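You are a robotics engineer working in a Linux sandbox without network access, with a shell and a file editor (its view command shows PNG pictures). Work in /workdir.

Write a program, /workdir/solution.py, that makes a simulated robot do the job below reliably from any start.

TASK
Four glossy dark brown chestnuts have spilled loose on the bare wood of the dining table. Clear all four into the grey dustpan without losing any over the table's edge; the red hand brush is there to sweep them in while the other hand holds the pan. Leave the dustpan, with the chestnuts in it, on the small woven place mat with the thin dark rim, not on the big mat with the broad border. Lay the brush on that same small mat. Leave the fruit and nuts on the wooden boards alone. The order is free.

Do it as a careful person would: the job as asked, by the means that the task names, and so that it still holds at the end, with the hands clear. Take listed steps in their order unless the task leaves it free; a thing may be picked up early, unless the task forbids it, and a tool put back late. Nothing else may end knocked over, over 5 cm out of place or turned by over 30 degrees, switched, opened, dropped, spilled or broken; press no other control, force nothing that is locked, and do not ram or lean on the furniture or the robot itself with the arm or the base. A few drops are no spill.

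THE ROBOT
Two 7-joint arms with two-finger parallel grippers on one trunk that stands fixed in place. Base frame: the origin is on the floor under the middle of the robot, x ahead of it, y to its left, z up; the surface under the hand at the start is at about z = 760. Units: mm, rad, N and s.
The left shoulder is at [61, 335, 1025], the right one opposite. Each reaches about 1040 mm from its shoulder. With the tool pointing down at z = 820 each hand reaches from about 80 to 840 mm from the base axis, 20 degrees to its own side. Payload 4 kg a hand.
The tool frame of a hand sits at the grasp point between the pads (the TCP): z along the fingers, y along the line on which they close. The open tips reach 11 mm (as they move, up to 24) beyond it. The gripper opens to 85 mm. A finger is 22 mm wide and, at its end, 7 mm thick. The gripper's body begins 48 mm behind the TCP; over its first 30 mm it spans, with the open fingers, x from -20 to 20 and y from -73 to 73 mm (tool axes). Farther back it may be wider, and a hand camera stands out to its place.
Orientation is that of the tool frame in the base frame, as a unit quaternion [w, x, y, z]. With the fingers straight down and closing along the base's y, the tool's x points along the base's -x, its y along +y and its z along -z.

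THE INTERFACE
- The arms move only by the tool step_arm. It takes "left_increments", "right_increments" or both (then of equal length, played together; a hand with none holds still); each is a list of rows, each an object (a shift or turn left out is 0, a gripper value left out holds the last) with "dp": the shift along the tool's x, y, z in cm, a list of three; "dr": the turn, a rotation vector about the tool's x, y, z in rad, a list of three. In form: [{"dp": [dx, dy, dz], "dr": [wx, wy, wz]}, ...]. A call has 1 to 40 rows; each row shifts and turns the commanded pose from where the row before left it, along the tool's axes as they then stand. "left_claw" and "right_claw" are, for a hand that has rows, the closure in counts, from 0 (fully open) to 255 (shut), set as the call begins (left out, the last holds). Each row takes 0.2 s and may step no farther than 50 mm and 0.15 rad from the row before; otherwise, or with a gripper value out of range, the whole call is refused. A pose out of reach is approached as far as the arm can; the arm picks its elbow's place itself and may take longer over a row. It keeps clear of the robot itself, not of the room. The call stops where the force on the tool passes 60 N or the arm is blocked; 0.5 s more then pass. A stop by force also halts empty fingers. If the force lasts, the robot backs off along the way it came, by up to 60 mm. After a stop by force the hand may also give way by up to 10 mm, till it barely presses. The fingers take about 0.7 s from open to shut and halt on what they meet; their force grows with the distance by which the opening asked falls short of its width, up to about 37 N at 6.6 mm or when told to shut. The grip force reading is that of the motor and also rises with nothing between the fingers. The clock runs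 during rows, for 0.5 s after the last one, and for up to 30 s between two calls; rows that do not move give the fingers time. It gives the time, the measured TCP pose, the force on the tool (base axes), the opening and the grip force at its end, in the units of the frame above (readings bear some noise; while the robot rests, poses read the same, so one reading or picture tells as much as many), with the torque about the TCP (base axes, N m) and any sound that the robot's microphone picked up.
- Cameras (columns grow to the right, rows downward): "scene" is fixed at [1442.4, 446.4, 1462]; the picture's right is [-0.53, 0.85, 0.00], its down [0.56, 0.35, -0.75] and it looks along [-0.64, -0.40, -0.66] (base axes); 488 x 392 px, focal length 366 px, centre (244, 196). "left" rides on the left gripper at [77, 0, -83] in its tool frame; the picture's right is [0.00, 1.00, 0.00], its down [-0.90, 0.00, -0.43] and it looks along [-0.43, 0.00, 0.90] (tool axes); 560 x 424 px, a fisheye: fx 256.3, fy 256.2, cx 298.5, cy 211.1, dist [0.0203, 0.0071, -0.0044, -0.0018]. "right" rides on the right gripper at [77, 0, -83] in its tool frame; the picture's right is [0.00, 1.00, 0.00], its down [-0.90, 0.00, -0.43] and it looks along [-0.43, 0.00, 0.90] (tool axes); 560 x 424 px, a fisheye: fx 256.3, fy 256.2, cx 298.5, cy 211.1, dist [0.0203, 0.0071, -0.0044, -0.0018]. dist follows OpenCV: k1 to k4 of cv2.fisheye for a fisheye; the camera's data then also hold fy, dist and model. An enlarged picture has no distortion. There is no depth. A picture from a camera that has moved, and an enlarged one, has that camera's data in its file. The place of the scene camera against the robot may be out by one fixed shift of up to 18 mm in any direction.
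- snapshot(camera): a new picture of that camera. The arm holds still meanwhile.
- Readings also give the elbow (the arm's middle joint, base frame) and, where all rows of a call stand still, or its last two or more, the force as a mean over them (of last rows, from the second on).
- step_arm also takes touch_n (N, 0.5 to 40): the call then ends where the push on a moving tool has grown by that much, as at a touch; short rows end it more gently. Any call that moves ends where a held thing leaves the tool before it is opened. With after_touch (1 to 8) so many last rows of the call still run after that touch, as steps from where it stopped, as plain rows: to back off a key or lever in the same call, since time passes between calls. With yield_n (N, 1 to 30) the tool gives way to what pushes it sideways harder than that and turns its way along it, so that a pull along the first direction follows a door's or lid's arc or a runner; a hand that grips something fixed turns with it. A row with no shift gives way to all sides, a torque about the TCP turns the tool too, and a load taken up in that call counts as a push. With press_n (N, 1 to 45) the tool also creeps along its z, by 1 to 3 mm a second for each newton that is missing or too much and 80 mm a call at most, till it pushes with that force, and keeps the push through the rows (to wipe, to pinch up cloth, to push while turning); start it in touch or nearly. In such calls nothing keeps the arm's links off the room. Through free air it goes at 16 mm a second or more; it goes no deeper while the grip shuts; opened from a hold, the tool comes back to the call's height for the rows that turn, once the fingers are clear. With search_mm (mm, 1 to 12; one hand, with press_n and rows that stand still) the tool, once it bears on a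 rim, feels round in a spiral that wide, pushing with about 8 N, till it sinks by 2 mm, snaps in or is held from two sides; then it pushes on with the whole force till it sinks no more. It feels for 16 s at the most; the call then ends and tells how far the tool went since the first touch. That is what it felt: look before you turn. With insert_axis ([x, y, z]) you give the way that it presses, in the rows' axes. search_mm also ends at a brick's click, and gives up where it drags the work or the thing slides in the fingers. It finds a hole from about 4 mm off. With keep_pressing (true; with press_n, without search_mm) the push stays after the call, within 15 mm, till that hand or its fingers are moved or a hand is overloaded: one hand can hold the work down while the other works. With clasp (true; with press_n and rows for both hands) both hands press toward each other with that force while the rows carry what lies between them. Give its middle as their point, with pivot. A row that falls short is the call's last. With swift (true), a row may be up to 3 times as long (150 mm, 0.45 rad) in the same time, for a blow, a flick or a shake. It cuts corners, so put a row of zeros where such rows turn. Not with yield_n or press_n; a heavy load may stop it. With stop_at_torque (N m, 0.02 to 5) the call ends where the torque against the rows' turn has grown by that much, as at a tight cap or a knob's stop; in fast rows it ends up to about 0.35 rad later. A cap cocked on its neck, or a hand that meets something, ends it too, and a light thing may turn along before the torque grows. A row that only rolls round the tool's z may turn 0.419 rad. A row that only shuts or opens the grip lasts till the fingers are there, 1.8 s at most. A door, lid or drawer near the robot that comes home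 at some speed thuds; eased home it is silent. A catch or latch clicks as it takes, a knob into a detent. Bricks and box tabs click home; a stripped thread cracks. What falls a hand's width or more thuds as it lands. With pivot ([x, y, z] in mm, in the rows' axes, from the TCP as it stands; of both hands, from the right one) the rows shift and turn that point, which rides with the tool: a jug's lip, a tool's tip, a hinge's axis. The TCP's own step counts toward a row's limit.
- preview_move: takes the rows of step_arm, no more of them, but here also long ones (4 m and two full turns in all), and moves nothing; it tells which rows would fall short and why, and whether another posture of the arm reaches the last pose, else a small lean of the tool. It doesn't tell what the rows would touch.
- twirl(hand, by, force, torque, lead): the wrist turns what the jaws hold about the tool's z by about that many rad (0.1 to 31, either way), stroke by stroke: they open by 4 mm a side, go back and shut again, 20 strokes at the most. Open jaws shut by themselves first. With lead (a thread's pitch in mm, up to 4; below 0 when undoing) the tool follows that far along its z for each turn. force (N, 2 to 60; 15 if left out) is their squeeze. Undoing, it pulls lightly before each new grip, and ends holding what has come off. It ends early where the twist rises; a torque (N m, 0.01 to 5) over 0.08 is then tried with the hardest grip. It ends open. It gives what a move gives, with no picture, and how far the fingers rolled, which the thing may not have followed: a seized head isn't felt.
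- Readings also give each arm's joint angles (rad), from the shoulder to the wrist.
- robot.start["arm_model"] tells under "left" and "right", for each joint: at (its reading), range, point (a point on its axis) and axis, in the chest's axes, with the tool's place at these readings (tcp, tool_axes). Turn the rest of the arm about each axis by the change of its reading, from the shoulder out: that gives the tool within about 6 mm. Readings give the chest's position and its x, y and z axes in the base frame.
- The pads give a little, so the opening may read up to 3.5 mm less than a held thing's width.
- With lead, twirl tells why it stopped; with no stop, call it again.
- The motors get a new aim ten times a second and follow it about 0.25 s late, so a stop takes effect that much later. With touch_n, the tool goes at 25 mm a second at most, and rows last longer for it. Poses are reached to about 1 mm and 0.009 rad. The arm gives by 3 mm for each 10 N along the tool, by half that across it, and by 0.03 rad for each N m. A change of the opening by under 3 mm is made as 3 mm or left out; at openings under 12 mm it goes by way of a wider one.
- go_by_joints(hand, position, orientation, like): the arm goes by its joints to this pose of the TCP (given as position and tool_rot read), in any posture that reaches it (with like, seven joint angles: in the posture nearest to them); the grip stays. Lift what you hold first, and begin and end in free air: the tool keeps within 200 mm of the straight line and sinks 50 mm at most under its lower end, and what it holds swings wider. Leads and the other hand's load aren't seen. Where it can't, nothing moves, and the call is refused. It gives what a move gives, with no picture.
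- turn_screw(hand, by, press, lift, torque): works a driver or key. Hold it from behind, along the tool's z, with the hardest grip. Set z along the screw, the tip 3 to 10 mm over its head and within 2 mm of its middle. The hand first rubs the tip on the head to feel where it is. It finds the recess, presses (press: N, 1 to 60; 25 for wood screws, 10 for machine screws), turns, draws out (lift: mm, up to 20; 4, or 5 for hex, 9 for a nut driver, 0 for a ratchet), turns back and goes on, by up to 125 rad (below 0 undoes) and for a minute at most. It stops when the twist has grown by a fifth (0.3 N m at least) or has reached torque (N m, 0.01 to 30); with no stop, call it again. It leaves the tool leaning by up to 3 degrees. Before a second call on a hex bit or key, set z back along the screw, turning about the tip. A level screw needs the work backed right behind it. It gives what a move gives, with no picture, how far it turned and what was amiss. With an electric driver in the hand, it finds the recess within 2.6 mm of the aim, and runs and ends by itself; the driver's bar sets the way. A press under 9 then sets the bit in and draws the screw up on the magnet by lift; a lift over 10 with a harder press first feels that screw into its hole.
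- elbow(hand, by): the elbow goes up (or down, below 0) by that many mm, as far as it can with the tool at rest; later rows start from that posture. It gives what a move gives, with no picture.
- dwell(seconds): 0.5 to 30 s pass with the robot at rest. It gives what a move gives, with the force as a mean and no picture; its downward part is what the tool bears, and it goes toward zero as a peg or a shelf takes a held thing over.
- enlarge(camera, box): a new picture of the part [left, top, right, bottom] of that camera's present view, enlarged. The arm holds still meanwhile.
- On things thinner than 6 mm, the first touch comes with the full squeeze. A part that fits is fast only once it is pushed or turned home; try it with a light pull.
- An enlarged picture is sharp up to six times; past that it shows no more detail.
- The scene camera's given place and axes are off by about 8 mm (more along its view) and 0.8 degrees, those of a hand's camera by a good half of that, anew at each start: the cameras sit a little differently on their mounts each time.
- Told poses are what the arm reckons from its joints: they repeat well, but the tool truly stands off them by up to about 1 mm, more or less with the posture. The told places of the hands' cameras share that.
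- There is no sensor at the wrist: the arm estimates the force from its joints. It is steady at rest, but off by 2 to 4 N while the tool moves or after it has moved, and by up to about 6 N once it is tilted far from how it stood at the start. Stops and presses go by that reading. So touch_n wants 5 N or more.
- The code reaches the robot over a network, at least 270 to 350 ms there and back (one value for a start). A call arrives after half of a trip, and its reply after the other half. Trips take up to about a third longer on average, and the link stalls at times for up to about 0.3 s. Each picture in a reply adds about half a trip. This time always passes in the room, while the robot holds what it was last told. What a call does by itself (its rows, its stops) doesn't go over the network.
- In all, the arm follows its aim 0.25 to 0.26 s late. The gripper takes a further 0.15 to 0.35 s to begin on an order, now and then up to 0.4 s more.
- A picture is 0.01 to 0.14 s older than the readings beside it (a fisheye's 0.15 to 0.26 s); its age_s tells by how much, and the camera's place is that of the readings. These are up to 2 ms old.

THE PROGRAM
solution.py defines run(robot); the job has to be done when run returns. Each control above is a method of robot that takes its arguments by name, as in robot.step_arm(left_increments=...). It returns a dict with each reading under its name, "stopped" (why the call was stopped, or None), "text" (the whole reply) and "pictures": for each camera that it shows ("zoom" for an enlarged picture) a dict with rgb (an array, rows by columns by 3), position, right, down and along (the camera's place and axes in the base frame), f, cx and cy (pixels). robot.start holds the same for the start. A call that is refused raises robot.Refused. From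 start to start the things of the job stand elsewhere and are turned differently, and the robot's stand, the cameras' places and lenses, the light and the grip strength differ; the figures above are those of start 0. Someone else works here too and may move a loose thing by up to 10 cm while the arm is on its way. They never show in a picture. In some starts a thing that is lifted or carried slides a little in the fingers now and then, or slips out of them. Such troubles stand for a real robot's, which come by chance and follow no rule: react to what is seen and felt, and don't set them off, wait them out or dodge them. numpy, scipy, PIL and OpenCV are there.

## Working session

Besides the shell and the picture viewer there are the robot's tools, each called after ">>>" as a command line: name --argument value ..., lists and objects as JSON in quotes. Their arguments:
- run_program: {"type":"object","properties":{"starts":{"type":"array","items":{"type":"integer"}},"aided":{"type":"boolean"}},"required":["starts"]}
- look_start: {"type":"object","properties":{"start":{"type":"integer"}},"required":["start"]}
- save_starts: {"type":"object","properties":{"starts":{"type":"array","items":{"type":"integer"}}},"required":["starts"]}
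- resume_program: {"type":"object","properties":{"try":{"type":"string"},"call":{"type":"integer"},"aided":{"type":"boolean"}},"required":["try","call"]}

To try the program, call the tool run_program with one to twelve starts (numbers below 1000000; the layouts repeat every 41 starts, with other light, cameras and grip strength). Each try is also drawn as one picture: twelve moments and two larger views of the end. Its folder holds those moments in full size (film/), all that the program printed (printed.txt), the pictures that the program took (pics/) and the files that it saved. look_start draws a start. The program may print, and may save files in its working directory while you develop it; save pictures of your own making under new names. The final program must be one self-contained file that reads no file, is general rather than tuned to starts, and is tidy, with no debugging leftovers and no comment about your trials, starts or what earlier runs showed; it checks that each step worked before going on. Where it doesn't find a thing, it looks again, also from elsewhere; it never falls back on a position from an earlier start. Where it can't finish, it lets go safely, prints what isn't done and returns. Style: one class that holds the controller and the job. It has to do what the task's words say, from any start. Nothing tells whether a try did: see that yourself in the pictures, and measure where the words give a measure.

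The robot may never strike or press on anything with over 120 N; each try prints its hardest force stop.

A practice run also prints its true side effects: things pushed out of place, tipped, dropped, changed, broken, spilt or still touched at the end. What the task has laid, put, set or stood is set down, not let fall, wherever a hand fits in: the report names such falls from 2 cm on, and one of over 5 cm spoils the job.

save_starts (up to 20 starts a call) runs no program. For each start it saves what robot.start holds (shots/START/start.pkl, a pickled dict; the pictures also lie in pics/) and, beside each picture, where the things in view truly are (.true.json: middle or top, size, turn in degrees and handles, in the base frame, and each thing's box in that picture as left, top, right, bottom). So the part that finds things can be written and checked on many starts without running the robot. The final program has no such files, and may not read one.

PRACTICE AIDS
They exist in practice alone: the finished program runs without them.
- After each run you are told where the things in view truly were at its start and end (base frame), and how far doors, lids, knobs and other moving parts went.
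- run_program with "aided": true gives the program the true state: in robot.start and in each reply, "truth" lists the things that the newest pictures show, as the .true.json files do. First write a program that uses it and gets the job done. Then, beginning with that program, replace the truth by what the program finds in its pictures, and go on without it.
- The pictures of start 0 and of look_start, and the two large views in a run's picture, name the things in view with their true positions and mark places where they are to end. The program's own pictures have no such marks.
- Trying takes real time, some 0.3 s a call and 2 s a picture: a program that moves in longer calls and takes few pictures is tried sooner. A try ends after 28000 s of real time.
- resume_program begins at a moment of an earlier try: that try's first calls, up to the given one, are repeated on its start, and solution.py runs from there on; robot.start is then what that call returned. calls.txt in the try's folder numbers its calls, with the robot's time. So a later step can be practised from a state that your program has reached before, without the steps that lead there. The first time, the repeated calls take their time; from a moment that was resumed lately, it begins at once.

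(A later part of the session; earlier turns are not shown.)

```bash
cd /workdir; ls; wc -l src/*; cat build.sh; cat src/a_head.py
```

```text
build.sh
camlib.py
devlib.py
ed.py
exp1.py
exp2.py
exp3.py
exp4.py
exp5.py
exp6.py
fitm.py
heldfit.py
kin.py
lg.py
memtest.py
mont.py
pics
pllib.py
runs
scan_slide.py
shlib.py
shots
simjob.py
solution.py
src
src_v15
start0
stats.py
surveys.py
svlib.py
t.py
test_scene.py
test_survey.py
tmp
tools_layout.py
tools_montage.py
tools_truth.py
  140 src/a_head.py
  355 src/b_vision.py
  660 src/c_plan.py
  456 src/d_job.py
   77 src/z_debug.py
 1688 total
#!/bin/sh
cd /workdir; cat src/a_head.py src/b_vision.py src/c_plan.py src/d_job.py > solution.py
[ "$1" = final ] || cat src/z_debug.py >> solution.py
python3 -c "import ast;ast.parse(open('solution.py').read())" && wc -l solution.py
"""Sweep four chestnuts into the dustpan, then leave pan and brush on the small mat.

Lengths are in mm and angles in rad. A thing's place is (x, y, yaw) in the base frame.
In a thing's own frame x points from the handle to the lip or head, and z is the
height above the table.
"""
import contextlib
import re
from types import SimpleNamespace

import cv2
import numpy as np
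from scipy import ndimage, sparse
from scipy.sparse.csgraph import dijkstra
from scipy.spatial import cKDTree
from scipy.spatial.transform import Rotation

TABLE = 760.0
HANDS = ("left", "right")
CHESTNUTS = 4
NUT_RADIUS = 17.0
MAT_SIZE = np.array([550.0, 370.0])
MAT_HEIGHT = 3.0
WOOD_HUE = 0.41
PAN_LIP, PAN_BACK, PAN_SIDE = 171.5, -43.0, 122.5
PAN_SAFE = 104.0       # a chestnut nearer to the lip than this is not yet in the pan

# The top view: a grid on the table's plane, rows along x and columns along y.
CELL = 2.5
COARSE = 10.0
ORIGIN = np.array([0.0, -1300.0])
SHAPE = (560, 1040)
GRID = ORIGIN + CELL * np.moveaxis(np.indices(SHAPE), 0, -1).astype(np.float32)
COARSE_GRID = GRID[::4, ::4]


# ---------------------------------------------------------------- geometry

def turn(vector):
    return Rotation.from_rotvec(vector).as_matrix()


def wrap(angle):
    return (angle + np.pi) % (2 * np.pi) - np.pi


def heading(yaw):
    return np.stack([np.cos(yaw), np.sin(yaw)], -1)


def length(vectors):
    return np.linalg.norm(vectors, axis=-1)


def nearest(points, others):
    """How far each point is from the nearest of the others, seen from above."""
    return length(points[..., None, :2] - others[:, :2]).min(-1, initial=1e4)


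def to_base(places, points):
    """Points (m, 2 or more) of a thing's frame, for places (..., 3), as (..., m, 2 or more)."""
    places, points = np.asarray(places, float), np.asarray(points, float)
    c, s = np.cos(places[..., 2:]), np.sin(places[..., 2:])
    out = np.broadcast_to(points, places.shape[:-1] + points.shape).copy()
    out[..., 0] = places[..., :1] + c * points[:, 0] - s * points[:, 1]
    out[..., 1] = places[..., 1:2] + s * points[:, 0] + c * points[:, 1]
    return out


def to_local(place, points):
    """Base points (..., 2) in the frame of a place; the two broadcast."""
    place = np.asarray(place, float)
    d = np.asarray(points, float)[..., :2] - place[..., :2]
    c, s = np.cos(place[..., 2]), np.sin(place[..., 2])
    return np.stack([c * d[..., 0] + s * d[..., 1], c * d[..., 1] - s * d[..., 0]], -1)


def box(x0, x1, half, z0, z1, rise=0.0):
    """Corners of a bar along x whose x0 end stands higher by rise."""
    return np.array([(x, y, z + rise * (x == x0)) for x in (x0, x1) for y in (-half, half)
                     for z in (z0, z1)], float)


def mirrored(points):
    points = np.array(points, float)
    other = points.copy()
    other[:, 1] *= -1
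    return np.concatenate([points, other])


def on_side(points, side):
    """The standing brush's points after it has toppled; side is where its bristles point."""
    return np.stack([points[:, 0], side * (39 - points[:, 2]), 18 + side * points[:, 1]], -1)


def cell_of(points, cell=CELL):
    return (np.asarray(points)[..., :2] - ORIGIN) / cell


def sample(grid, points, cell=CELL):
    """The grid's values at base points; beyond it, those of its border."""
    index = np.rint(cell_of(points, cell)).astype(int)
    return grid[..., np.clip(index[..., 0], 0, grid.shape[-2] - 1),
                np.clip(index[..., 1], 0, grid.shape[-1] - 1)]


def fill(grid, points, value, cell=CELL, corner=0):
    """Paint the convex hull of base points into a grid."""
    corners = np.rint((cell_of(points, cell) - corner)[:, ::-1] * 16).astype(np.int32)
    cv2.fillConvexPoly(grid, cv2.convexHull(corners), value, shift=4)


def ramp(value, low, high):
    return np.clip((value - low) / (high - low), 0, 1)


def disc(radius):
    return cv2.getStructuringElement(cv2.MORPH_ELLIPSE, (2 * radius + 1, 2 * radius + 1))


# What the cameras see of the things: convex parts, back to front, each with its colour.
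PAN_RIM = mirrored([(PAN_LIP, PAN_SIDE, 2), (0, PAN_SIDE, 52), (PAN_BACK, PAN_SIDE, 55)])
PAN_FOOT = mirrored([(PAN_LIP, PAN_SIDE, 0), (PAN_BACK, PAN_SIDE, 0)])
PAN_HANDLE = box(-170, -38, 11, 34, 50, rise=14)
BRUSH_PARTS = [("straw", box(-16, 136, 19, 0, 48)),
               ("red", mirrored([(x, y, z) for x, y in ((-21, 16), (100, 16), (141, 11))
                                 for z in (51, 61)])),
               ("red", box(-137, -10, 9.5, 53, 66, rise=8))]
LOOKS = {
    "pan": [("shaded", np.concatenate([PAN_RIM, PAN_FOOT])), ("grey", PAN_RIM),
            ("grey", PAN_HANDLE)],
    "walls": [("grey", np.array([(PAN_LIP, y, 0), (0, y, 52), (PAN_BACK, y, 55), (PAN_BACK, y, 0)]))
              for y in (-PAN_SIDE, PAN_SIDE)] + [("grey", box(PAN_BACK, PAN_BACK, PAN_SIDE, 0, 55)),
                                                 ("grey", PAN_HANDLE)],
    "chestnut": [("brown", box(-14, 14, 14, 0, 19))],
    "mat": [("woven", box(-275, 275, 185, 0, 3))],
    "brush": BRUSH_PARTS,
    "brush, bristles left": [(c, on_side(p, 1)) for c, p in BRUSH_PARTS],
    "brush, bristles right": [(c, on_side(p, -1)) for c, p in BRUSH_PARTS],
}
```

```bash
cd /workdir; cat src/b_vision.py
```

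```text
# ---------------------------------------------------------------- vision

def lens_curve(picture, angle):
    k, square = picture["dist"], angle * angle
    return angle * (1 + square * (k[0] + square * (k[1] + square * (k[2] + square * k[3]))))


def project(picture, points):
    offset = (points - picture["position"]).astype(np.float32)
    x, y, z = (offset @ np.float32(picture[axis]) for axis in ("right", "down", "along"))
    if "dist" in picture:
        radius = np.hypot(x, y) + 1e-6
        scale = lens_curve(picture, np.minimum(np.arctan2(radius, z), 1.5)) / radius
    else:
        scale = 1 / np.maximum(z, 1e-3)
    return (np.float32(picture["cx"] + picture["f"] * scale * x),
            np.float32(picture["cy"] + picture.get("fy", picture["f"]) * scale * y))


def pixel_rays(picture, step):
    """Unit rays through every step-th pixel, and their angles off the camera's axis."""
    rows, columns = picture["rgb"].shape[:2]
    v, u = np.mgrid[0:rows:step, 0:columns:step] + (step - 1) / 2
    x, y = (u - picture["cx"]) / picture["f"], (v - picture["cy"]) / picture["f"]
    radius = np.hypot(x, y) + 1e-9
    if "dist" in picture:
        angles = np.linspace(0, 1.5, 150)
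        angle = np.interp(radius, lens_curve(picture, angles), angles)
    else:
        angle = np.arctan(radius)
    side = np.sin(angle) / radius
    axes = np.array([picture[axis] for axis in ("right", "down", "along")])
    return np.stack([x * side, y * side, np.cos(angle)], -1) @ axes, angle


def behind_fingers(rays, eye, gap):
    """Which rays of a hand camera, all in the tool's frame, meet its own gripper."""
    half, tip = gap / 2, 24 - 13 * (gap / 85) ** 2
    hidden = np.zeros(rays.shape[:2], bool)
    for x in (17, 0, -14):
        reach = (x - eye[0]) / np.minimum(rays[..., 0], -1e-3)
        y, back = np.abs(eye[1] + reach * rays[..., 1]), tip - eye[2] - reach * rays[..., 2]
        window = (y < half - 10 - 0.55 * np.maximum(back - 32, 0)) & (back < tip + 40)
        hidden |= (back > -5) & (y < half + 18 + 0.75 * back) & ~window
    return hidden


def behind_balls(rays, eye, balls):
    hidden = np.zeros(rays.shape[:2], bool)
    for *centre, radius in balls:
        offset = np.array(centre) - eye
        hidden |= rays @ offset > np.sqrt(max(offset @ offset - radius ** 2, 0))
    return hidden


def tint(rgb):
    """Hue (0 yellow, 1 red; a sheen leaves it as it is) and depth of a warm colour."""
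    red, green, blue = np.moveaxis(rgb, -1, 0)
    return (red - green) / np.maximum(red - blue, 4), (red - blue) / red


def make_view(picture, arm_balls, tool=None):
    """A picture laid onto the table's plane, as maps of how well each colour fits.

    Its weight is 0 where the robot or the picture's border hides the table.
    """
    eye = np.asarray(picture["position"], float)
    rgb = cv2.GaussianBlur(np.float32(picture["rgb"]), (0, 0), 0.7) + 5
    rays, angle = pixel_rays(picture, 2)
    hidden = behind_balls(rays, eye, arm_balls) | (angle > 1.02) | (rays[..., 2] > -0.3)
    if tool is not None:
        position, rotation, gap = tool
        hidden |= behind_fingers(rays @ rotation, (eye - position) @ rotation, gap)
    clear = cv2.resize(np.float32(~hidden), rgb.shape[1::-1])

    hue, depth = tint(rgb)
    wood = rgb[(clear > 0.99) & (depth > 0.55) & (hue > 0.28) & (hue < 0.54)]
    red, green, blue = np.median(wood, 0) if len(wood) > 3000 else (137, 100, 47)
    rgb[..., 0] *= np.clip((green - WOOD_HUE * blue) / (1 - WOOD_HUE) / red, 0.87, 1.13)

    u, v = project(picture, np.dstack([GRID, np.full(SHAPE, TABLE, np.float32)]))
    seen = cv2.remap(clear, u, v, cv2.INTER_LINEAR) > 0.99
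    top = cv2.remap(rgb, u, v, cv2.INTER_LINEAR, borderMode=cv2.BORDER_REPLICATE)
    hue, depth = tint(top)
    light = np.log(top[..., 1] / np.float32(green))
    glare = ramp(top[..., 1], 150, 200) * ramp(depth, 0.45, 0.3)
    steep = (eye[2] - TABLE) / np.hypot(length(GRID - np.float32(eye[:2])), eye[2] - TABLE)
    maps = dict(
        weight=seen * steep ** 2 * (1 - 0.9 * glare), hue=hue, depth=depth, light=light,
        red=ramp(hue, 0.74, 0.84) * ramp(depth, 0.3, 0.5),
        straw=ramp(hue, 0.3, 0.2) * ramp(depth, 0.17, 0.24),
        grey=ramp(depth, 0.22, 0.1) * ramp(light, -1.35, -1.05),
        brown=(ramp(hue, 0.5, 0.58) * ramp(hue, 0.85, 0.77) * ramp(depth, 0.15, 0.3)
               * ramp(light, 0.1, -0.3)))
    return SimpleNamespace(eye=eye, **{name: np.float16(layer) for name, layer in maps.items()})


def widened(view):
    """A view with its maps, which are kept at half precision, fit for filtering."""
    return SimpleNamespace(**{name: np.float32(layer) for name, layer in vars(view).items()})


def cast(view, points):
    """Where points (x, y, height above the table) appear on the table's plane."""
    height = view.eye[2] - TABLE
    scale = height / np.maximum(height - points[..., 2:3], 15)
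    return view.eye[:2] + (points[..., :2] - view.eye[:2]) * scale


def raised(view, layer, height, cell=CELL):
    """One of a view's maps as it falls on the plane that far above the table."""
    scale = (view.eye[2] - TABLE) / (view.eye[2] - TABLE - height)
    row, column = cell_of(view.eye) * (1 - scale)
    step = scale * cell / CELL
    size = (int(SHAPE[1] * CELL / cell), int(SHAPE[0] * CELL / cell))
    return cv2.warpAffine(layer, np.array([[step, 0, column], [0, step, row]]), size,
                          flags=cv2.INTER_LINEAR | cv2.WARP_INVERSE_MAP)


def agreement(views, parts, place):
    """How well the views show a thing's parts at a place, and the most that they could."""
    total = most = 0.0
    placed = [to_base(place, points) for _, points in parts]
    for view in views:
        outlines = [cast(view, points) for points in placed]
        cells = cell_of(np.concatenate(outlines))
        low = np.clip(np.floor(cells.min(0)).astype(int), 0, SHAPE)
        high = np.clip(np.ceil(cells.max(0)).astype(int) + 1, 0, SHAPE)
        window = np.s_[low[0]:high[0], low[1]:high[1]]
        if not view.weight[window].any():
            continue
        labels = np.zeros(high - low, np.uint8)
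        for number, outline in enumerate(outlines, 1):
            fill(labels, outline, number, corner=low)
        for number, (colour, _) in enumerate(parts, 1):
            inside = labels == number
            weight = np.float32(view.weight[window][inside])
            if colour == "shaded":
                total += weight @ view.grey[window][inside]
            elif colour == "straw":
                total += 0.3 * weight @ view.straw[window][inside]
            else:
                total += weight @ (2 * getattr(view, colour)[window][inside] - 1)
                most += weight.sum()
    return total, most


def climb(value, start, steps, last):
    """Pattern search for the highest value, down to that share of the first steps."""
    best, top = np.array(start, float), value(start)
    moves = np.concatenate([steps, -np.asarray(steps)])
    share = 1.0
    while share >= last:
        improved = False
        for move in moves:
            trial = best + move * share
            result = value(trial)
            if result > top:
                best, top, improved = trial, result, True
        share *= 1.0 if improved else 0.5
    return best, top


def refine(views, look, place, step=12.0):
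    """Fit a thing's outline to the views, beginning at a place.

    The cameras sit a little off their marks, so each view may then shift it slightly.
    """
    parts = LOOKS[look]
    views = sorted(views, key=lambda view: -agreement([view], parts, place)[1])[:5]
    along, across = heading(place[2]), heading(place[2] + np.pi / 2)
    steps = np.array([(*along, 0), (*across, 0), (0, 0, 1 / 130),
                      (*across * 0.6, 1 / 130), (*across * -0.6, 1 / 130)])
    joint, _ = climb(lambda p: agreement(views, parts, p)[0], place, step * steps, 0.7 / step)
    fits = []
    for view in views:
        stiffness = agreement([view], parts, joint)[1] / 30 ** 2
        own, _ = climb(lambda p: agreement([view], parts, p)[0]
                       - stiffness * length(p[:2] - joint[:2]) ** 2, joint, 4 * steps[:2], 0.25)
        fits.append((*own, *agreement([view], parts, own)))
    fits = np.array(fits)
    total, most = fits[:, 3:].sum(0)
    return SimpleNamespace(look=look, place=np.average(fits[:, :3], 0, fits[:, 4] + 1e-6),
                           total=total, seen=most * CELL ** 2, quality=total / max(most, 1e-6))


def best_matches(layer, cell, stencil, yaws, count):
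    """The places where a stencil (a function of local x and y) fits a map best."""
    half = int(360 / cell)
    offsets = cell * (np.moveaxis(np.indices((2 * half + 1,) * 2), 0, -1) - half)
    found = []
    for yaw in yaws:
        kernel = np.float32(stencil(*np.moveaxis(to_local((0, 0, yaw), offsets), -1, 0)))
        response = cv2.filter2D(layer, -1, kernel, borderType=cv2.BORDER_CONSTANT)
        index = np.unravel_index(response.argmax(), response.shape)
        found.append((response[index], np.array([*(ORIGIN + cell * np.array(index)), yaw])))
    chosen = []
    for _, place in sorted(found, key=lambda item: -item[0]):
        if all(length(place[:2] - other[:2]) > 100 or abs(wrap(place[2] - other[2])) > 0.7
               for other in chosen):
            chosen.append(place)
    return chosen[:count]


def find_thing(views, name):
    """Search the whole table for the pan or the brush; None if it doesn't show."""
    def pan(x, y):
        body = (np.abs(x - 64) < 107) & (np.abs(y) < 122)
        near = (np.abs(x - 64) < 150) & (np.abs(y) < 165)
        return np.where(body | ((np.abs(x + 105) < 65) & (np.abs(y) < 12)), 1.0, -0.7 * near)

    def brush(x, y):
        return np.where((np.abs(x) < 142) & (np.abs(y) < 16), 1.0,
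                        -0.5 * ((np.abs(x) < 170) & (np.abs(y) < 45)))

    fits = []
    for look in (look for look in LOOKS if look.startswith(name)):
        colour, height, stencil = (("grey", 20, pan) if name == "pan" else
                                   ("red", 62 if look == "brush" else 25, brush))
        layer = sum(raised(view, cv2.blur(getattr(view, colour) * view.weight, (3, 3)), height, 7.5)
                    for view in map(widened, views))
        for place in best_matches(layer, 7.5, stencil, np.arange(36) * np.pi / 18, 4):
            fits.append(refine(views, look, place, 24.0))
    best = max(fits, key=lambda fit: fit.total)
    return best if best.quality > 0.4 and best.seen > 1500 else None


def find_mat(views):
    """The place of the small mat, by its size and its thin dark rim; None if it doesn't show."""
    weight, woven, rim = 0.05, 0, 0
    for view in map(widened, views):
        weight += view.weight
        hue, depth = cv2.blur(view.hue, (5, 5)), cv2.blur(view.depth, (5, 5))
        streaks = cv2.blur(np.abs(view.light - cv2.blur(view.light, (5, 5))), (9, 9))
        woven += view.weight * (ramp(depth, 0.58, 0.48) * ramp(depth, 0.15, 0.25)
                                * ramp(hue, 0.6, 0.52) * ramp(streaks, 0.01, 0.03))
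        smooth = cv2.GaussianBlur(view.light, (0, 0), 1.0)
        groove = cv2.morphologyEx(smooth, cv2.MORPH_BLACKHAT, disc(4))
        rim += view.weight * ramp(groove, 0.1, 0.5) * ramp(view.depth, 0.5, 0.3)
    woven, rim = np.float32(woven / weight), np.float32(rim / weight)

    def stencil(x, y):
        beyond = np.maximum(np.abs(x) - MAT_SIZE[0] / 2, np.abs(y) - MAT_SIZE[1] / 2)
        return np.where(beyond < 0, 1.0, -1.5 * (beyond < 35))

    half = MAT_SIZE / 2 - 4
    run = np.linspace(-1, 1, 60)
    sides = np.array([half * p for s in (-1, 1) for p in
                      (np.stack([run, run * 0 + s], -1), np.stack([run * 0 + s, run], -1))])

    def on_rim(layer, place):
        cells = cell_of(to_base(place, sides.reshape(-1, 2))).T
        return ndimage.map_coordinates(layer, cells, order=1).reshape(4, -1).mean(1)

    fits = []
    blurs = [cv2.GaussianBlur(rim, (0, 0), sigma) for sigma in (6, 2.5, 1)]
    coarse = raised(views[0], cv2.blur(woven, (4, 4)), 0, 10.0)
    for place in best_matches(coarse, 10.0, stencil, np.arange(36) * np.pi / 36, 4):
        for layer in blurs:
            place, _ = climb(lambda p: on_rim(layer, p).sum(), place, np.diag([8, 8, 0.03]), 0.05)
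        inside = sample(woven, to_base(place, sides.reshape(-1, 2) * 0.7)).mean()
        fits.append((np.sort(on_rim(blurs[-1], place))[1:].mean() * min(inside, 0.5), place))
    value, place = max(fits, key=lambda fit: fit[0])
    return place if value > 0.06 else None


def find_edge(views):
    """The table's near edge, as a place on it whose x points onto the table."""
    floor = np.max([(view.hue > 0.56) & (view.depth > 0.3) & (view.weight > 0.25)
                    for view in views], 0)
    seen = np.max([view.weight > 0.25 for view in views], 0) & (length(GRID) < 1100)
    points, votes = GRID[seen][::3], 2.0 * floor[seen][::3] - 1
    step = np.sign(np.arange(-24, 25))

    def best_line(yaw):
        bands = np.clip(np.rint(points @ heading(yaw) / CELL), 0, 500).astype(int)
        response = np.convolve(np.bincount(bands, votes, 501), step, "same")[80:400]
        return response.max(), (80 + response.argmax()) * CELL

    yaw = max(np.arange(-1.4, 1.41, 0.04), key=lambda a: best_line(a)[0])
    yaw = max(yaw + np.arange(-0.04, 0.041, 0.004), key=lambda a: best_line(a)[0])
    return np.array([*(best_line(yaw)[1] * heading(yaw)), yaw])


def outline_of(view, things, margin):
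    """Where things, given as (look, place), hide the table in a view."""
    mask = np.zeros(SHAPE, np.uint8)
    for look, place in things:
        for _, points in LOOKS[look]:
            fill(mask, cast(view, to_base(place, points)), 1)
    return cv2.dilate(mask, disc(round(margin / CELL))) > 0


def nut_maps(views, hiders):
    """How much each cell looks like a chestnut's middle, and how well it is seen."""
    radius = CELL * length(np.moveaxis(np.indices((29, 29)), 0, -1) - 14)
    core, ring = (np.float32(m / m.sum()) for m in (radius < 13, (radius > 22) & (radius < 33)))
    total, support = np.zeros(SHAPE, np.float32), np.zeros(SHAPE, np.float32)
    for view in map(widened, views):
        shown = ~outline_of(view, hiders, 3)
        weight = cv2.erode(raised(view, view.weight * shown, 11), disc(4))
        odd = np.maximum(ramp(view.hue, 0.48, 0.56) * ramp(view.depth, 0.15, 0.3),
                         ramp(view.light, -0.7, -1.1)) * shown * (view.weight > 0)
        score = (cv2.filter2D(raised(view, view.brown, 11), -1, core)
                 - cv2.filter2D(raised(view, odd, 11), -1, ring))
        total += weight * (cv2.dilate(score, disc(2)) * 0.8 + score * 0.2)
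        support += weight
    return total / (support + 0.1), support


def peaks(layer, least, count):
    """The highest peaks of a map as rows of x, y and height, a chestnut's width apart."""
    layer, found = layer.copy(), []
    while len(found) < count and layer.max() > least:
        row, column = np.unravel_index(layer.argmax(), SHAPE)
        found.append((*GRID[row, column], layer[row, column]))
        cv2.circle(layer, (int(column), int(row)), round(26 / CELL), 0, -1)
    return np.reshape(found, (-1, 3))


def find_chestnuts(views, pan, brush):
    """The maps of loose chestnuts, and those in the pan in its frame (None if it doesn't show)."""
    score, support = nut_maps(views, [("walls", pan), (brush.look, brush.place)])
    local = np.float32(to_local(pan, GRID))
    x, y = np.moveaxis(local, -1, 0)
    inside = (x > PAN_BACK) & (x < PAN_LIP) & (np.abs(y) < PAN_SIDE)
    load = to_local(pan, peaks(score * inside, 0.25, CHESTNUTS))
    load = load[load[:, 0] < PAN_SAFE]
    inside[inside] = (x[inside] < PAN_SAFE) | (nearest(local[inside], load) < 26)
    shown = (support[(np.abs(x - 65) < 45) & (np.abs(y) < 85)] > 0.12).mean() > 0.9
    return score * ~inside, support, load if shown else None


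def find_heights(views, edge, things):
    """How high other things stand around the table, on the coarse grid.

    Space is free where a view looks through it onto bare wood, the floor or one of the things.
    """
    levels = np.arange(0, 201, 20)
    free = np.zeros((len(levels),) + COARSE_GRID.shape[:2], bool)
    inside = to_local(edge, GRID)[..., 0]
    for view in map(widened, views):
        wood = ((view.hue > 0.32) & (view.hue < 0.56) & (view.depth > 0.3) & (view.depth < 0.8)
                & (view.light > -0.9))
        floor = (view.hue > 0.52) & (view.depth > 0.2)
        bare = (wood & (inside > -15)) | (floor & (inside < 15)) | outline_of(view, things, 15)
        bare = cv2.morphologyEx(np.uint8(bare), cv2.MORPH_CLOSE, disc(2)) * (view.weight > 0.12)
        bare = np.float32(cv2.erode(bare, disc(2)))
        free |= np.array([raised(view, bare, level, COARSE) > 0.5 for level in levels])
    standing = np.logical_and.accumulate(~free).sum(0) * 20.0
    beside = np.where(free[:6].all(0), 0.0, 110.0)
    heights = np.float32(np.where(inside[::4, ::4] > 0, standing, beside))
    return ndimage.grey_opening(heights, 2)
```

```bash
cd /workdir; sed -n 1,340p src/c_plan.py
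```

```text
# ---------------------------------------------------------------- planning

SHOULDER = {"left": np.array([60.0, 335.0, 1025.0]), "right": np.array([60.0, -335.0, 1025.0])}
UPPER_ARM, FOREARM, WRIST = 421.0, 314.0, 309.5
REACH = 728.0
SWING = 130.0          # mm of way that a turn of one rad counts for
REGRIP = 500.0         # mm of way that a change of grip counts for
HEAD = 60.0            # the middle of the bristles along the brush
BEHIND = 34.0          # from a chestnut's middle to the brush's face where that comes down
DEEP = 78.0            # how far into the pan the brush's face goes
OTHER = {"pan": "brush", "brush": "pan"}


def string(start, end, radius):
    """Balls (x, y, z, radius) along a line."""
    count = int(length(np.subtract(end, start)) / (1.4 * radius)) + 2
    return np.column_stack([np.linspace(start, end, count), np.full(count, radius)])


def make_grips(name, ways):
    """Grips from rows of: grasp point, the camera's side, tilts, width, cost, fit for the work."""
    return [SimpleNamespace(name=name, hand=hand, point=np.array(point, float), yaw=yaw, tilt=tilt,
                            width=width, cost=cost, work=work)
            for hand in HANDS for point, yaw, tilts, width, cost, work in ways for tilt in tilts]


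def pan_body():
    ways = [((-85, 0, 44), 0, (0.75,), 22, 0, True), ((-85, 0, 44), 0, (0.35,), 22, 60, True),
            ((-85, 0, 44), 0, (0, 0.95), 22, 100, False),
            ((-100, 0, 47), np.pi, (0, 0.4), 22, 60, False)]
    for wall in (-121, 121):
        ways += [((20, wall, 34), np.pi, (0, 0.4, 0.75), 3, 130, False),
                 ((45, wall, 28), np.pi, (1.0,), 3, 400, False),
                 ((20, wall, 35), 0, (0, 0.4), 3, 140, False),
                 ((-42, 0.55 * wall, 38), -np.copysign(np.pi / 2, wall), (0.4, 0.8), 3, 180, False)]
    balls = np.concatenate([
        mirrored(string((160, 111, 8), (-32, 111, 44), 14)),
        string((-32, -90, 44), (-32, 90, 44), 14), string((160, -90, 0), (160, 90, 0), 14),
        mirrored(string((10, 50, 0), (115, 50, 0), 50)), string((-55, 0, 44), (-160, 0, 55), 13)])
    return SimpleNamespace(balls=balls, grips=make_grips("pan", ways),
                           foot=box(-10, 100, 55, 0, 0), middle=np.array([[45.0, 0]]), overhang=-25)


def brush_body(side):
    """The brush on its bristles (side 0), or toppled with them pointing to that side."""
    y, z = (-24 * side, 26) if side else (0, 62)
    ways = [((-45, y, z), 0, (0.3,), 22, 0, True), ((-45, y, z), 0, (0.7,), 22, 100, True),
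            ((-45, y, z), np.pi, (0,), 22, 100, True), ((-45, y, z), np.pi, (0.4,), 22, 60, False),
            ((-45, y, z), 0, (0,), 22, 40, False), ((-105, y, z + 4), 0, (0.8,), 22, 300, False)]
    if side:
        ways = [(point, yaw + 0.065 * side, *rest) for point, yaw, *rest in ways]  # the handle's slant
        balls = np.concatenate([mirrored(string((0, 19, 18), (122, 19, 18), 21)),
                                string((-30, y, 18), (-130, 1.2 * y, 18), 13)])
    else:
        ways += [((30, 0, 56), np.pi, (0, 0.4, 0.8), 36, 70, False),
                 ((60, 0, 56), 0, (0, 0.5), 36, 100, False),
                 ((100, 0, 56), np.pi, (0.4, 0.8), 36, 250, False)]
        balls = np.concatenate([string((0, 0, 45), (122, 0, 45), 21),
                                string((-30, 0, 60), (-130, 0, 66), 13)])
    face = 39.0 if side else 19.0
    return SimpleNamespace(balls=balls, grips=make_grips("brush", ways),
                           foot=box(-14, 136, face, 0, 0), middle=np.array([[25.0, 0]]), overhang=60,
                           face=face, sides=np.array([side] if side else [1, -1], float))


BODIES = {"pan": pan_body(), "brush": brush_body(0),
          "brush, bristles left": brush_body(1), "brush, bristles right": brush_body(-1)}


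def upright(yaw, tilt):
    """Tool axes with the camera toward yaw and the fingers leaning that way by tilt."""
    c, s = np.cos(tilt), np.sin(tilt)
    return turn(np.multiply.outer(yaw, [0, 0, 1.0])) @ np.array([[c, 0, s], [0, -1, 0], [s, 0, -c]])


def tool_pose(grip, places, lift=0.0):
    places = np.asarray(places, float)
    position = to_base(places, grip.point[None])[..., 0, :] + [0, 0, TABLE + lift]
    return position, upright(places[..., 2] + grip.yaw, grip.tilt)


def dot(a, b):
    return (a * b).sum(-1)


def posture(hand, position, rotation):
    """The arm with its elbow up: wrist, elbow, the tool's roll, and the slack to its limits."""
    x, y, z = np.moveaxis(rotation, -1, 0)
    wrist = position - WRIST * z
    far = length(wrist - SHOULDER[hand])[..., None]
    along = (wrist - SHOULDER[hand]) / far
    side = np.cross([0, 0, 1.0], along)
    side /= length(side)[..., None] + 1e-9
    out = np.minimum((UPPER_ARM ** 2 - FOREARM ** 2 + far ** 2) / (2 * far), UPPER_ARM)
    elbow = SHOULDER[hand] + out * along + np.sqrt(UPPER_ARM ** 2 - out ** 2) * np.cross(along, side)
    forearm = (wrist - elbow) / length(wrist - elbow)[..., None]
    straight = dot(forearm, z)
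    hinge = side - (dot(side, z) / (1.001 + straight))[..., None] * (forearm + z)
    roll = np.arctan2(dot(hinge, x), -dot(hinge, y))
    slack = np.min([REACH - far[..., 0], far[..., 0] - 280, wrist[..., 0] - 90,
                    200 * (straight + 0.33), 200 * (2.7 - np.abs(roll))], 0)
    return wrist, elbow, roll, slack


def arm_balls(hand, position, rotation, gap, elbow=None):
    """Balls (x, y, height above the table, radius) that stand for a hand and its arm."""
    wrist, elbow_up = posture(hand, position, rotation)[:2]
    elbow = elbow_up if elbow is None else elbow
    own = np.concatenate([
        mirrored([(0, gap / 2 + 3, 11, 12), (0, gap / 2 + 10, -20, 17), (0, 46, -58, 26)]),
        [(77, 0, -95, 30), (0, 0, -100, 45), (0, 0, -160, 48), (0, 0, -230, 48)]])
    centres = [position[..., None, :] + own[:, :3] @ np.swapaxes(rotation, -1, -2)]
    for start, end in ((wrist, elbow), (elbow, SHOULDER[hand])):
        shares = np.arange(4)[:, None] / 4
        centres.append(start[..., None, :] + shares * (end - start)[..., None, :])
    centres = np.concatenate(centres, -2) - [0, 0, TABLE]
    radii = np.broadcast_to(np.append(own[:, 3], [55.0] * 8), centres.shape[:-1])
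    return np.concatenate([centres, radii[..., None]], -1)


def obstacle_field(heights):
    """Distance to the other things, with a margin, in cells of (height, x, y)."""
    grown = np.maximum(cv2.dilate(heights, disc(2)), cv2.dilate(heights * (heights > 90), disc(3)))
    solid = COARSE * np.arange(34)[:, None, None] < grown + COARSE * (grown > 0)
    field = np.full((76,) + heights.shape, 120, np.float32)
    field[:34] = np.minimum(COARSE * ndimage.distance_transform_edt(~solid) - COARSE / 2, 120)
    return field


def voxel_of(points):
    return np.concatenate([points[..., 2:3] / COARSE, cell_of(points, COARSE)], -1)


def balls_of(thing):
    """Balls that stand for a thing and for the arm that holds it."""
    balls = to_base(thing.place, BODIES[thing.look].balls)
    if thing.grip is None:
        return balls
    pose = tool_pose(thing.grip, thing.place)
    return np.concatenate([balls, arm_balls(thing.grip.hand, *pose, thing.grip.width)], -2)


def make_space(scene, balls=()):
    """The room that is left beside the other things, these balls and the chestnuts."""
    field = scene.field.copy()

    def add(ball):
        middle, reach = voxel_of(ball), ball[3] / COARSE + 8
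        window = tuple(slice(int(np.clip(m - reach, 0, n)), int(np.clip(m + reach + 1, 0, n)))
                       for m, n in zip(middle, field.shape))
        apart = np.sqrt(sum((axis - m) ** 2 for axis, m in zip(np.ogrid[window], middle)))
        np.minimum(field[window], COARSE * apart - ball[3] - 6, out=field[window])

    for ball in balls:
        add(ball)
    flat = field[:10].min(0)
    nuts = np.full(flat.shape, 200.0)
    for nut in scene.nuts:
        add(np.array([*nut, 0, 12]))
        nuts = np.minimum(nuts, length(COARSE_GRID - nut) - NUT_RADIUS)
    return SimpleNamespace(field=field, flats=np.stack([flat, nuts]), edge=scene.edge,
                           mat=scene.mat, nuts=scene.nuts, refused=scene.refused)


def on_table(space, points):
    return to_local(space.edge, points)[..., 0]


def on_mat(space, points):
    return (MAT_SIZE / 2 - np.abs(to_local(space.mat, points))).min(-1)


def toll(slack, comfort):
    """0 with comfortable slack, 3 with almost none, and no way without."""
    return np.where(slack > 0, 3 * ramp(slack, comfort, 0) ** 2, np.inf)


def way_between(a, b):
    return np.hypot(length(a[..., :2] - b[..., :2]), SWING * wrap(a[..., 2] - b[..., 2]))


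def thing_room(space, look, places):
    """How far a thing keeps from obstacles and from chestnuts, and its weight from the edge."""
    body = BODIES[look]
    balls = to_base(places, body.balls)
    room, nuts = (sample(space.flats, balls, COARSE) - balls[..., 3]).min(-1)
    inland = on_table(space, to_base(places, body.middle))[..., 0]
    return np.minimum(room, inland + body.overhang), nuts, inland


def arm_room(space, grip, places):
    """The least slack of the arm in its limits and beside obstacles."""
    position, rotation = tool_pose(grip, places.reshape(-1, 3))
    slack = posture(grip.hand, position, rotation)[3]
    for hand, spot, axes in space.refused:
        if hand == grip.hand:
            apart = length(position - spot) + 150 * length((rotation - axes).reshape(-1, 9))
            slack = np.minimum(slack, apart - 70)
    able = slack > -80
    balls = arm_balls(grip.hand, position[able], rotation[able], grip.width + 30)
    index = np.clip(np.rint(voxel_of(balls)).astype(int), 0, np.array(space.field.shape) - 1)
    clear = (space.field[tuple(np.moveaxis(index, -1, 0))] - balls[..., 3]).min(-1)
    slack[able] = np.minimum(slack[able], clear)
    return slack.reshape(places.shape[:-1])


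def footing(space, look, places):
    """How far a thing's foot keeps from the table's edge."""
    return on_table(space, to_base(places, BODIES[look].foot)).min(-1)


def nut_gap(scene, look, places):
    """How far a thing keeps from the chestnuts."""
    balls = to_base(places, BODIES[look].balls)
    return (nearest(balls, scene.nuts) - balls[..., 3]).min(-1) - NUT_RADIUS


def rest_room(space, look, places):
    """How well a thing can be left at places: on the table, level and clear of chestnuts."""
    room = np.minimum(footing(space, look, places) - 5, thing_room(space, look, places)[1] - 12)
    if look == "brush":
        inside = on_mat(space, to_base(places, BODIES[look].foot))
        room = np.minimum(room, np.maximum(inside.min(-1), -inside.max(-1)) - 5)
    return room


def excused(slack, places, start_slack, start):
    """A thing that is already in a tight spot may leave it."""
    return slack + max(4 - start_slack, 0) * ramp(way_between(places, start), 150, 70)


def thing_toll(space, thing, places):
    room, nuts, inland = thing_room(space, thing.look, places)
    room = excused(room, places, thing_room(space, thing.look, thing.place)[0], thing.place)
    return 1 + toll(room, 35) + 3 * ramp(nuts, 20, 5) + 5 * ramp(inland, 70, 0)


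def arm_toll(space, thing, grip, places):
    slack = arm_room(space, grip, places)
    if grip is thing.grip:
        slack = excused(slack, places, arm_room(space, grip, thing.place), thing.place)
    return toll(slack, 25)


def line(a, b, step=8.0):
    """Places from a to b, turning the short way."""
    change = np.append(b[:2] - a[:2], wrap(b[2] - a[2]))
    return a + np.linspace(0, 1, int(way_between(a, b) / step) + 2)[:, None] * change


def trace(path, step=8.0):
    return np.concatenate([path[:1]] + [line(a, b, step)[1:] for a, b in zip(path, path[1:])])


def line_cost(space, thing, grip, a, b):
    places = line(a, b)
    tolls = thing_toll(space, thing, places) + arm_toll(space, thing, grip, places)
    return tolls.mean() * max(way_between(a, b), 1e-3)


def straighten(space, thing, grip, path):
    """Cut the corners of a path wherever that costs no more."""
    steps = [min(line_cost(space, thing, grip, a, b), 12 * way_between(a, b))
             for a, b in zip(path, path[1:])]
    kept = [0]
    while kept[-1] < len(path) - 1:
        first = kept[-1]
        kept.append(next((last for last in range(len(path) - 1, first + 1, -1)
                          if line_cost(space, thing, grip, path[first], path[last])
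                          <= 1.05 * sum(steps[first:last])), first + 1))
    return path[kept]


def all_places(xs, ys):
    return np.stack(np.meshgrid(xs, ys, np.arange(24) * np.pi / 12), -1).reshape(-1, 3)


def lattice(space, step):
    places = all_places(np.arange(100, 1200, step), np.arange(-1150, 1151, step))
    return places[(on_table(space, places) > -70) & (length(places[:, :2]) < 1180)]


def plan_legs(space, thing, grips, end, end_cost):
    """The cheapest legs that take a thing to an end, with a change of grip between them.

    end is a place to try beside the lattice, and end_cost(grip, places, is_end) is the cost of
    stopping at places. None if there is no way.
    """
    held = thing.grip
    if held and end_cost(held, end[None], np.array([True]))[0] == 0:
        if line_cost(space, thing, held, thing.place, end) < 2 * way_between(thing.place, end) + 100:
            return [SimpleNamespace(grip=held, path=np.array([thing.place, end]), leave=False)]
    nodes = np.concatenate([[thing.place, end], lattice(space, 25.0)])
    base = np.concatenate([thing_toll(space, thing, part) for part in np.array_split(nodes, 10)])
    usable = np.isfinite(base)
    nodes, base, is_end = nodes[usable], base[usable], (np.arange(len(nodes)) == 1)[usable]
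    count = len(nodes)
    tree = cKDTree(np.column_stack([nodes[:, :2], SWING * heading(nodes[:, 2])]))
    a, b = tree.query_pairs(44, output_type="ndarray").T
    span = way_between(nodes[a], nodes[b]) + 0.01
    rest = REGRIP + 40 * toll(rest_room(space, thing.look, nodes), 25)
    grips = list(grips) + ([held] if held else [])
    tolls = [arm_toll(space, thing, grip, nodes) for grip in grips]

    arrival = np.where(np.arange(count) == 0, 0.0, np.inf)
    stages, best = [], (np.inf, 0, 0, 0)
    while len(stages) < 5 and arrival.min() < best[0]:
        costs, parents = np.full((len(grips), count), np.inf), {}
        for number, (grip, extra) in enumerate(zip(grips, tolls)):
            entry = arrival + (0 if grip is held else grip.cost + 120 * extra)
            sources = np.flatnonzero(np.isfinite(entry))
            if not len(sources) or (held and (grip is held) == bool(stages)):
                continue
            weight = span * (base[a] + extra[a] + base[b] + extra[b]) / 2
            ok = np.isfinite(weight)
            graph = sparse.csr_matrix(
                (np.concatenate([weight[ok], weight[ok], entry[sources] + 1]),
                 (np.concatenate([a[ok], b[ok], np.full(len(sources), count)]),
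                  np.concatenate([b[ok], a[ok], sources]))), (count + 1, count + 1))
            reached, parents[number] = dijkstra(graph, indices=count, return_predecessors=True)
            costs[number] = reached[:count] + 60 * extra
            near = np.flatnonzero(costs[number] < best[0])
            if len(near):
                total = costs[number, near] + end_cost(grip, nodes[near], is_end[near])
                best = min(best, (total.min(), len(stages), number, near[total.argmin()]))
        stages.append((parents, costs.argmin(0)))
        arrival = costs.min(0) + rest
    if not np.isfinite(best[0]):
        return None

    _, last, number, node = best
    legs = []
    for stage in range(last, -1, -1):
        number = number if stage == last else stages[stage][1][node]
        parents, path = stages[stage][0][number], [node]
        while parents[path[-1]] != count:
            path.append(parents[path[-1]])
        node = path[-1]
```

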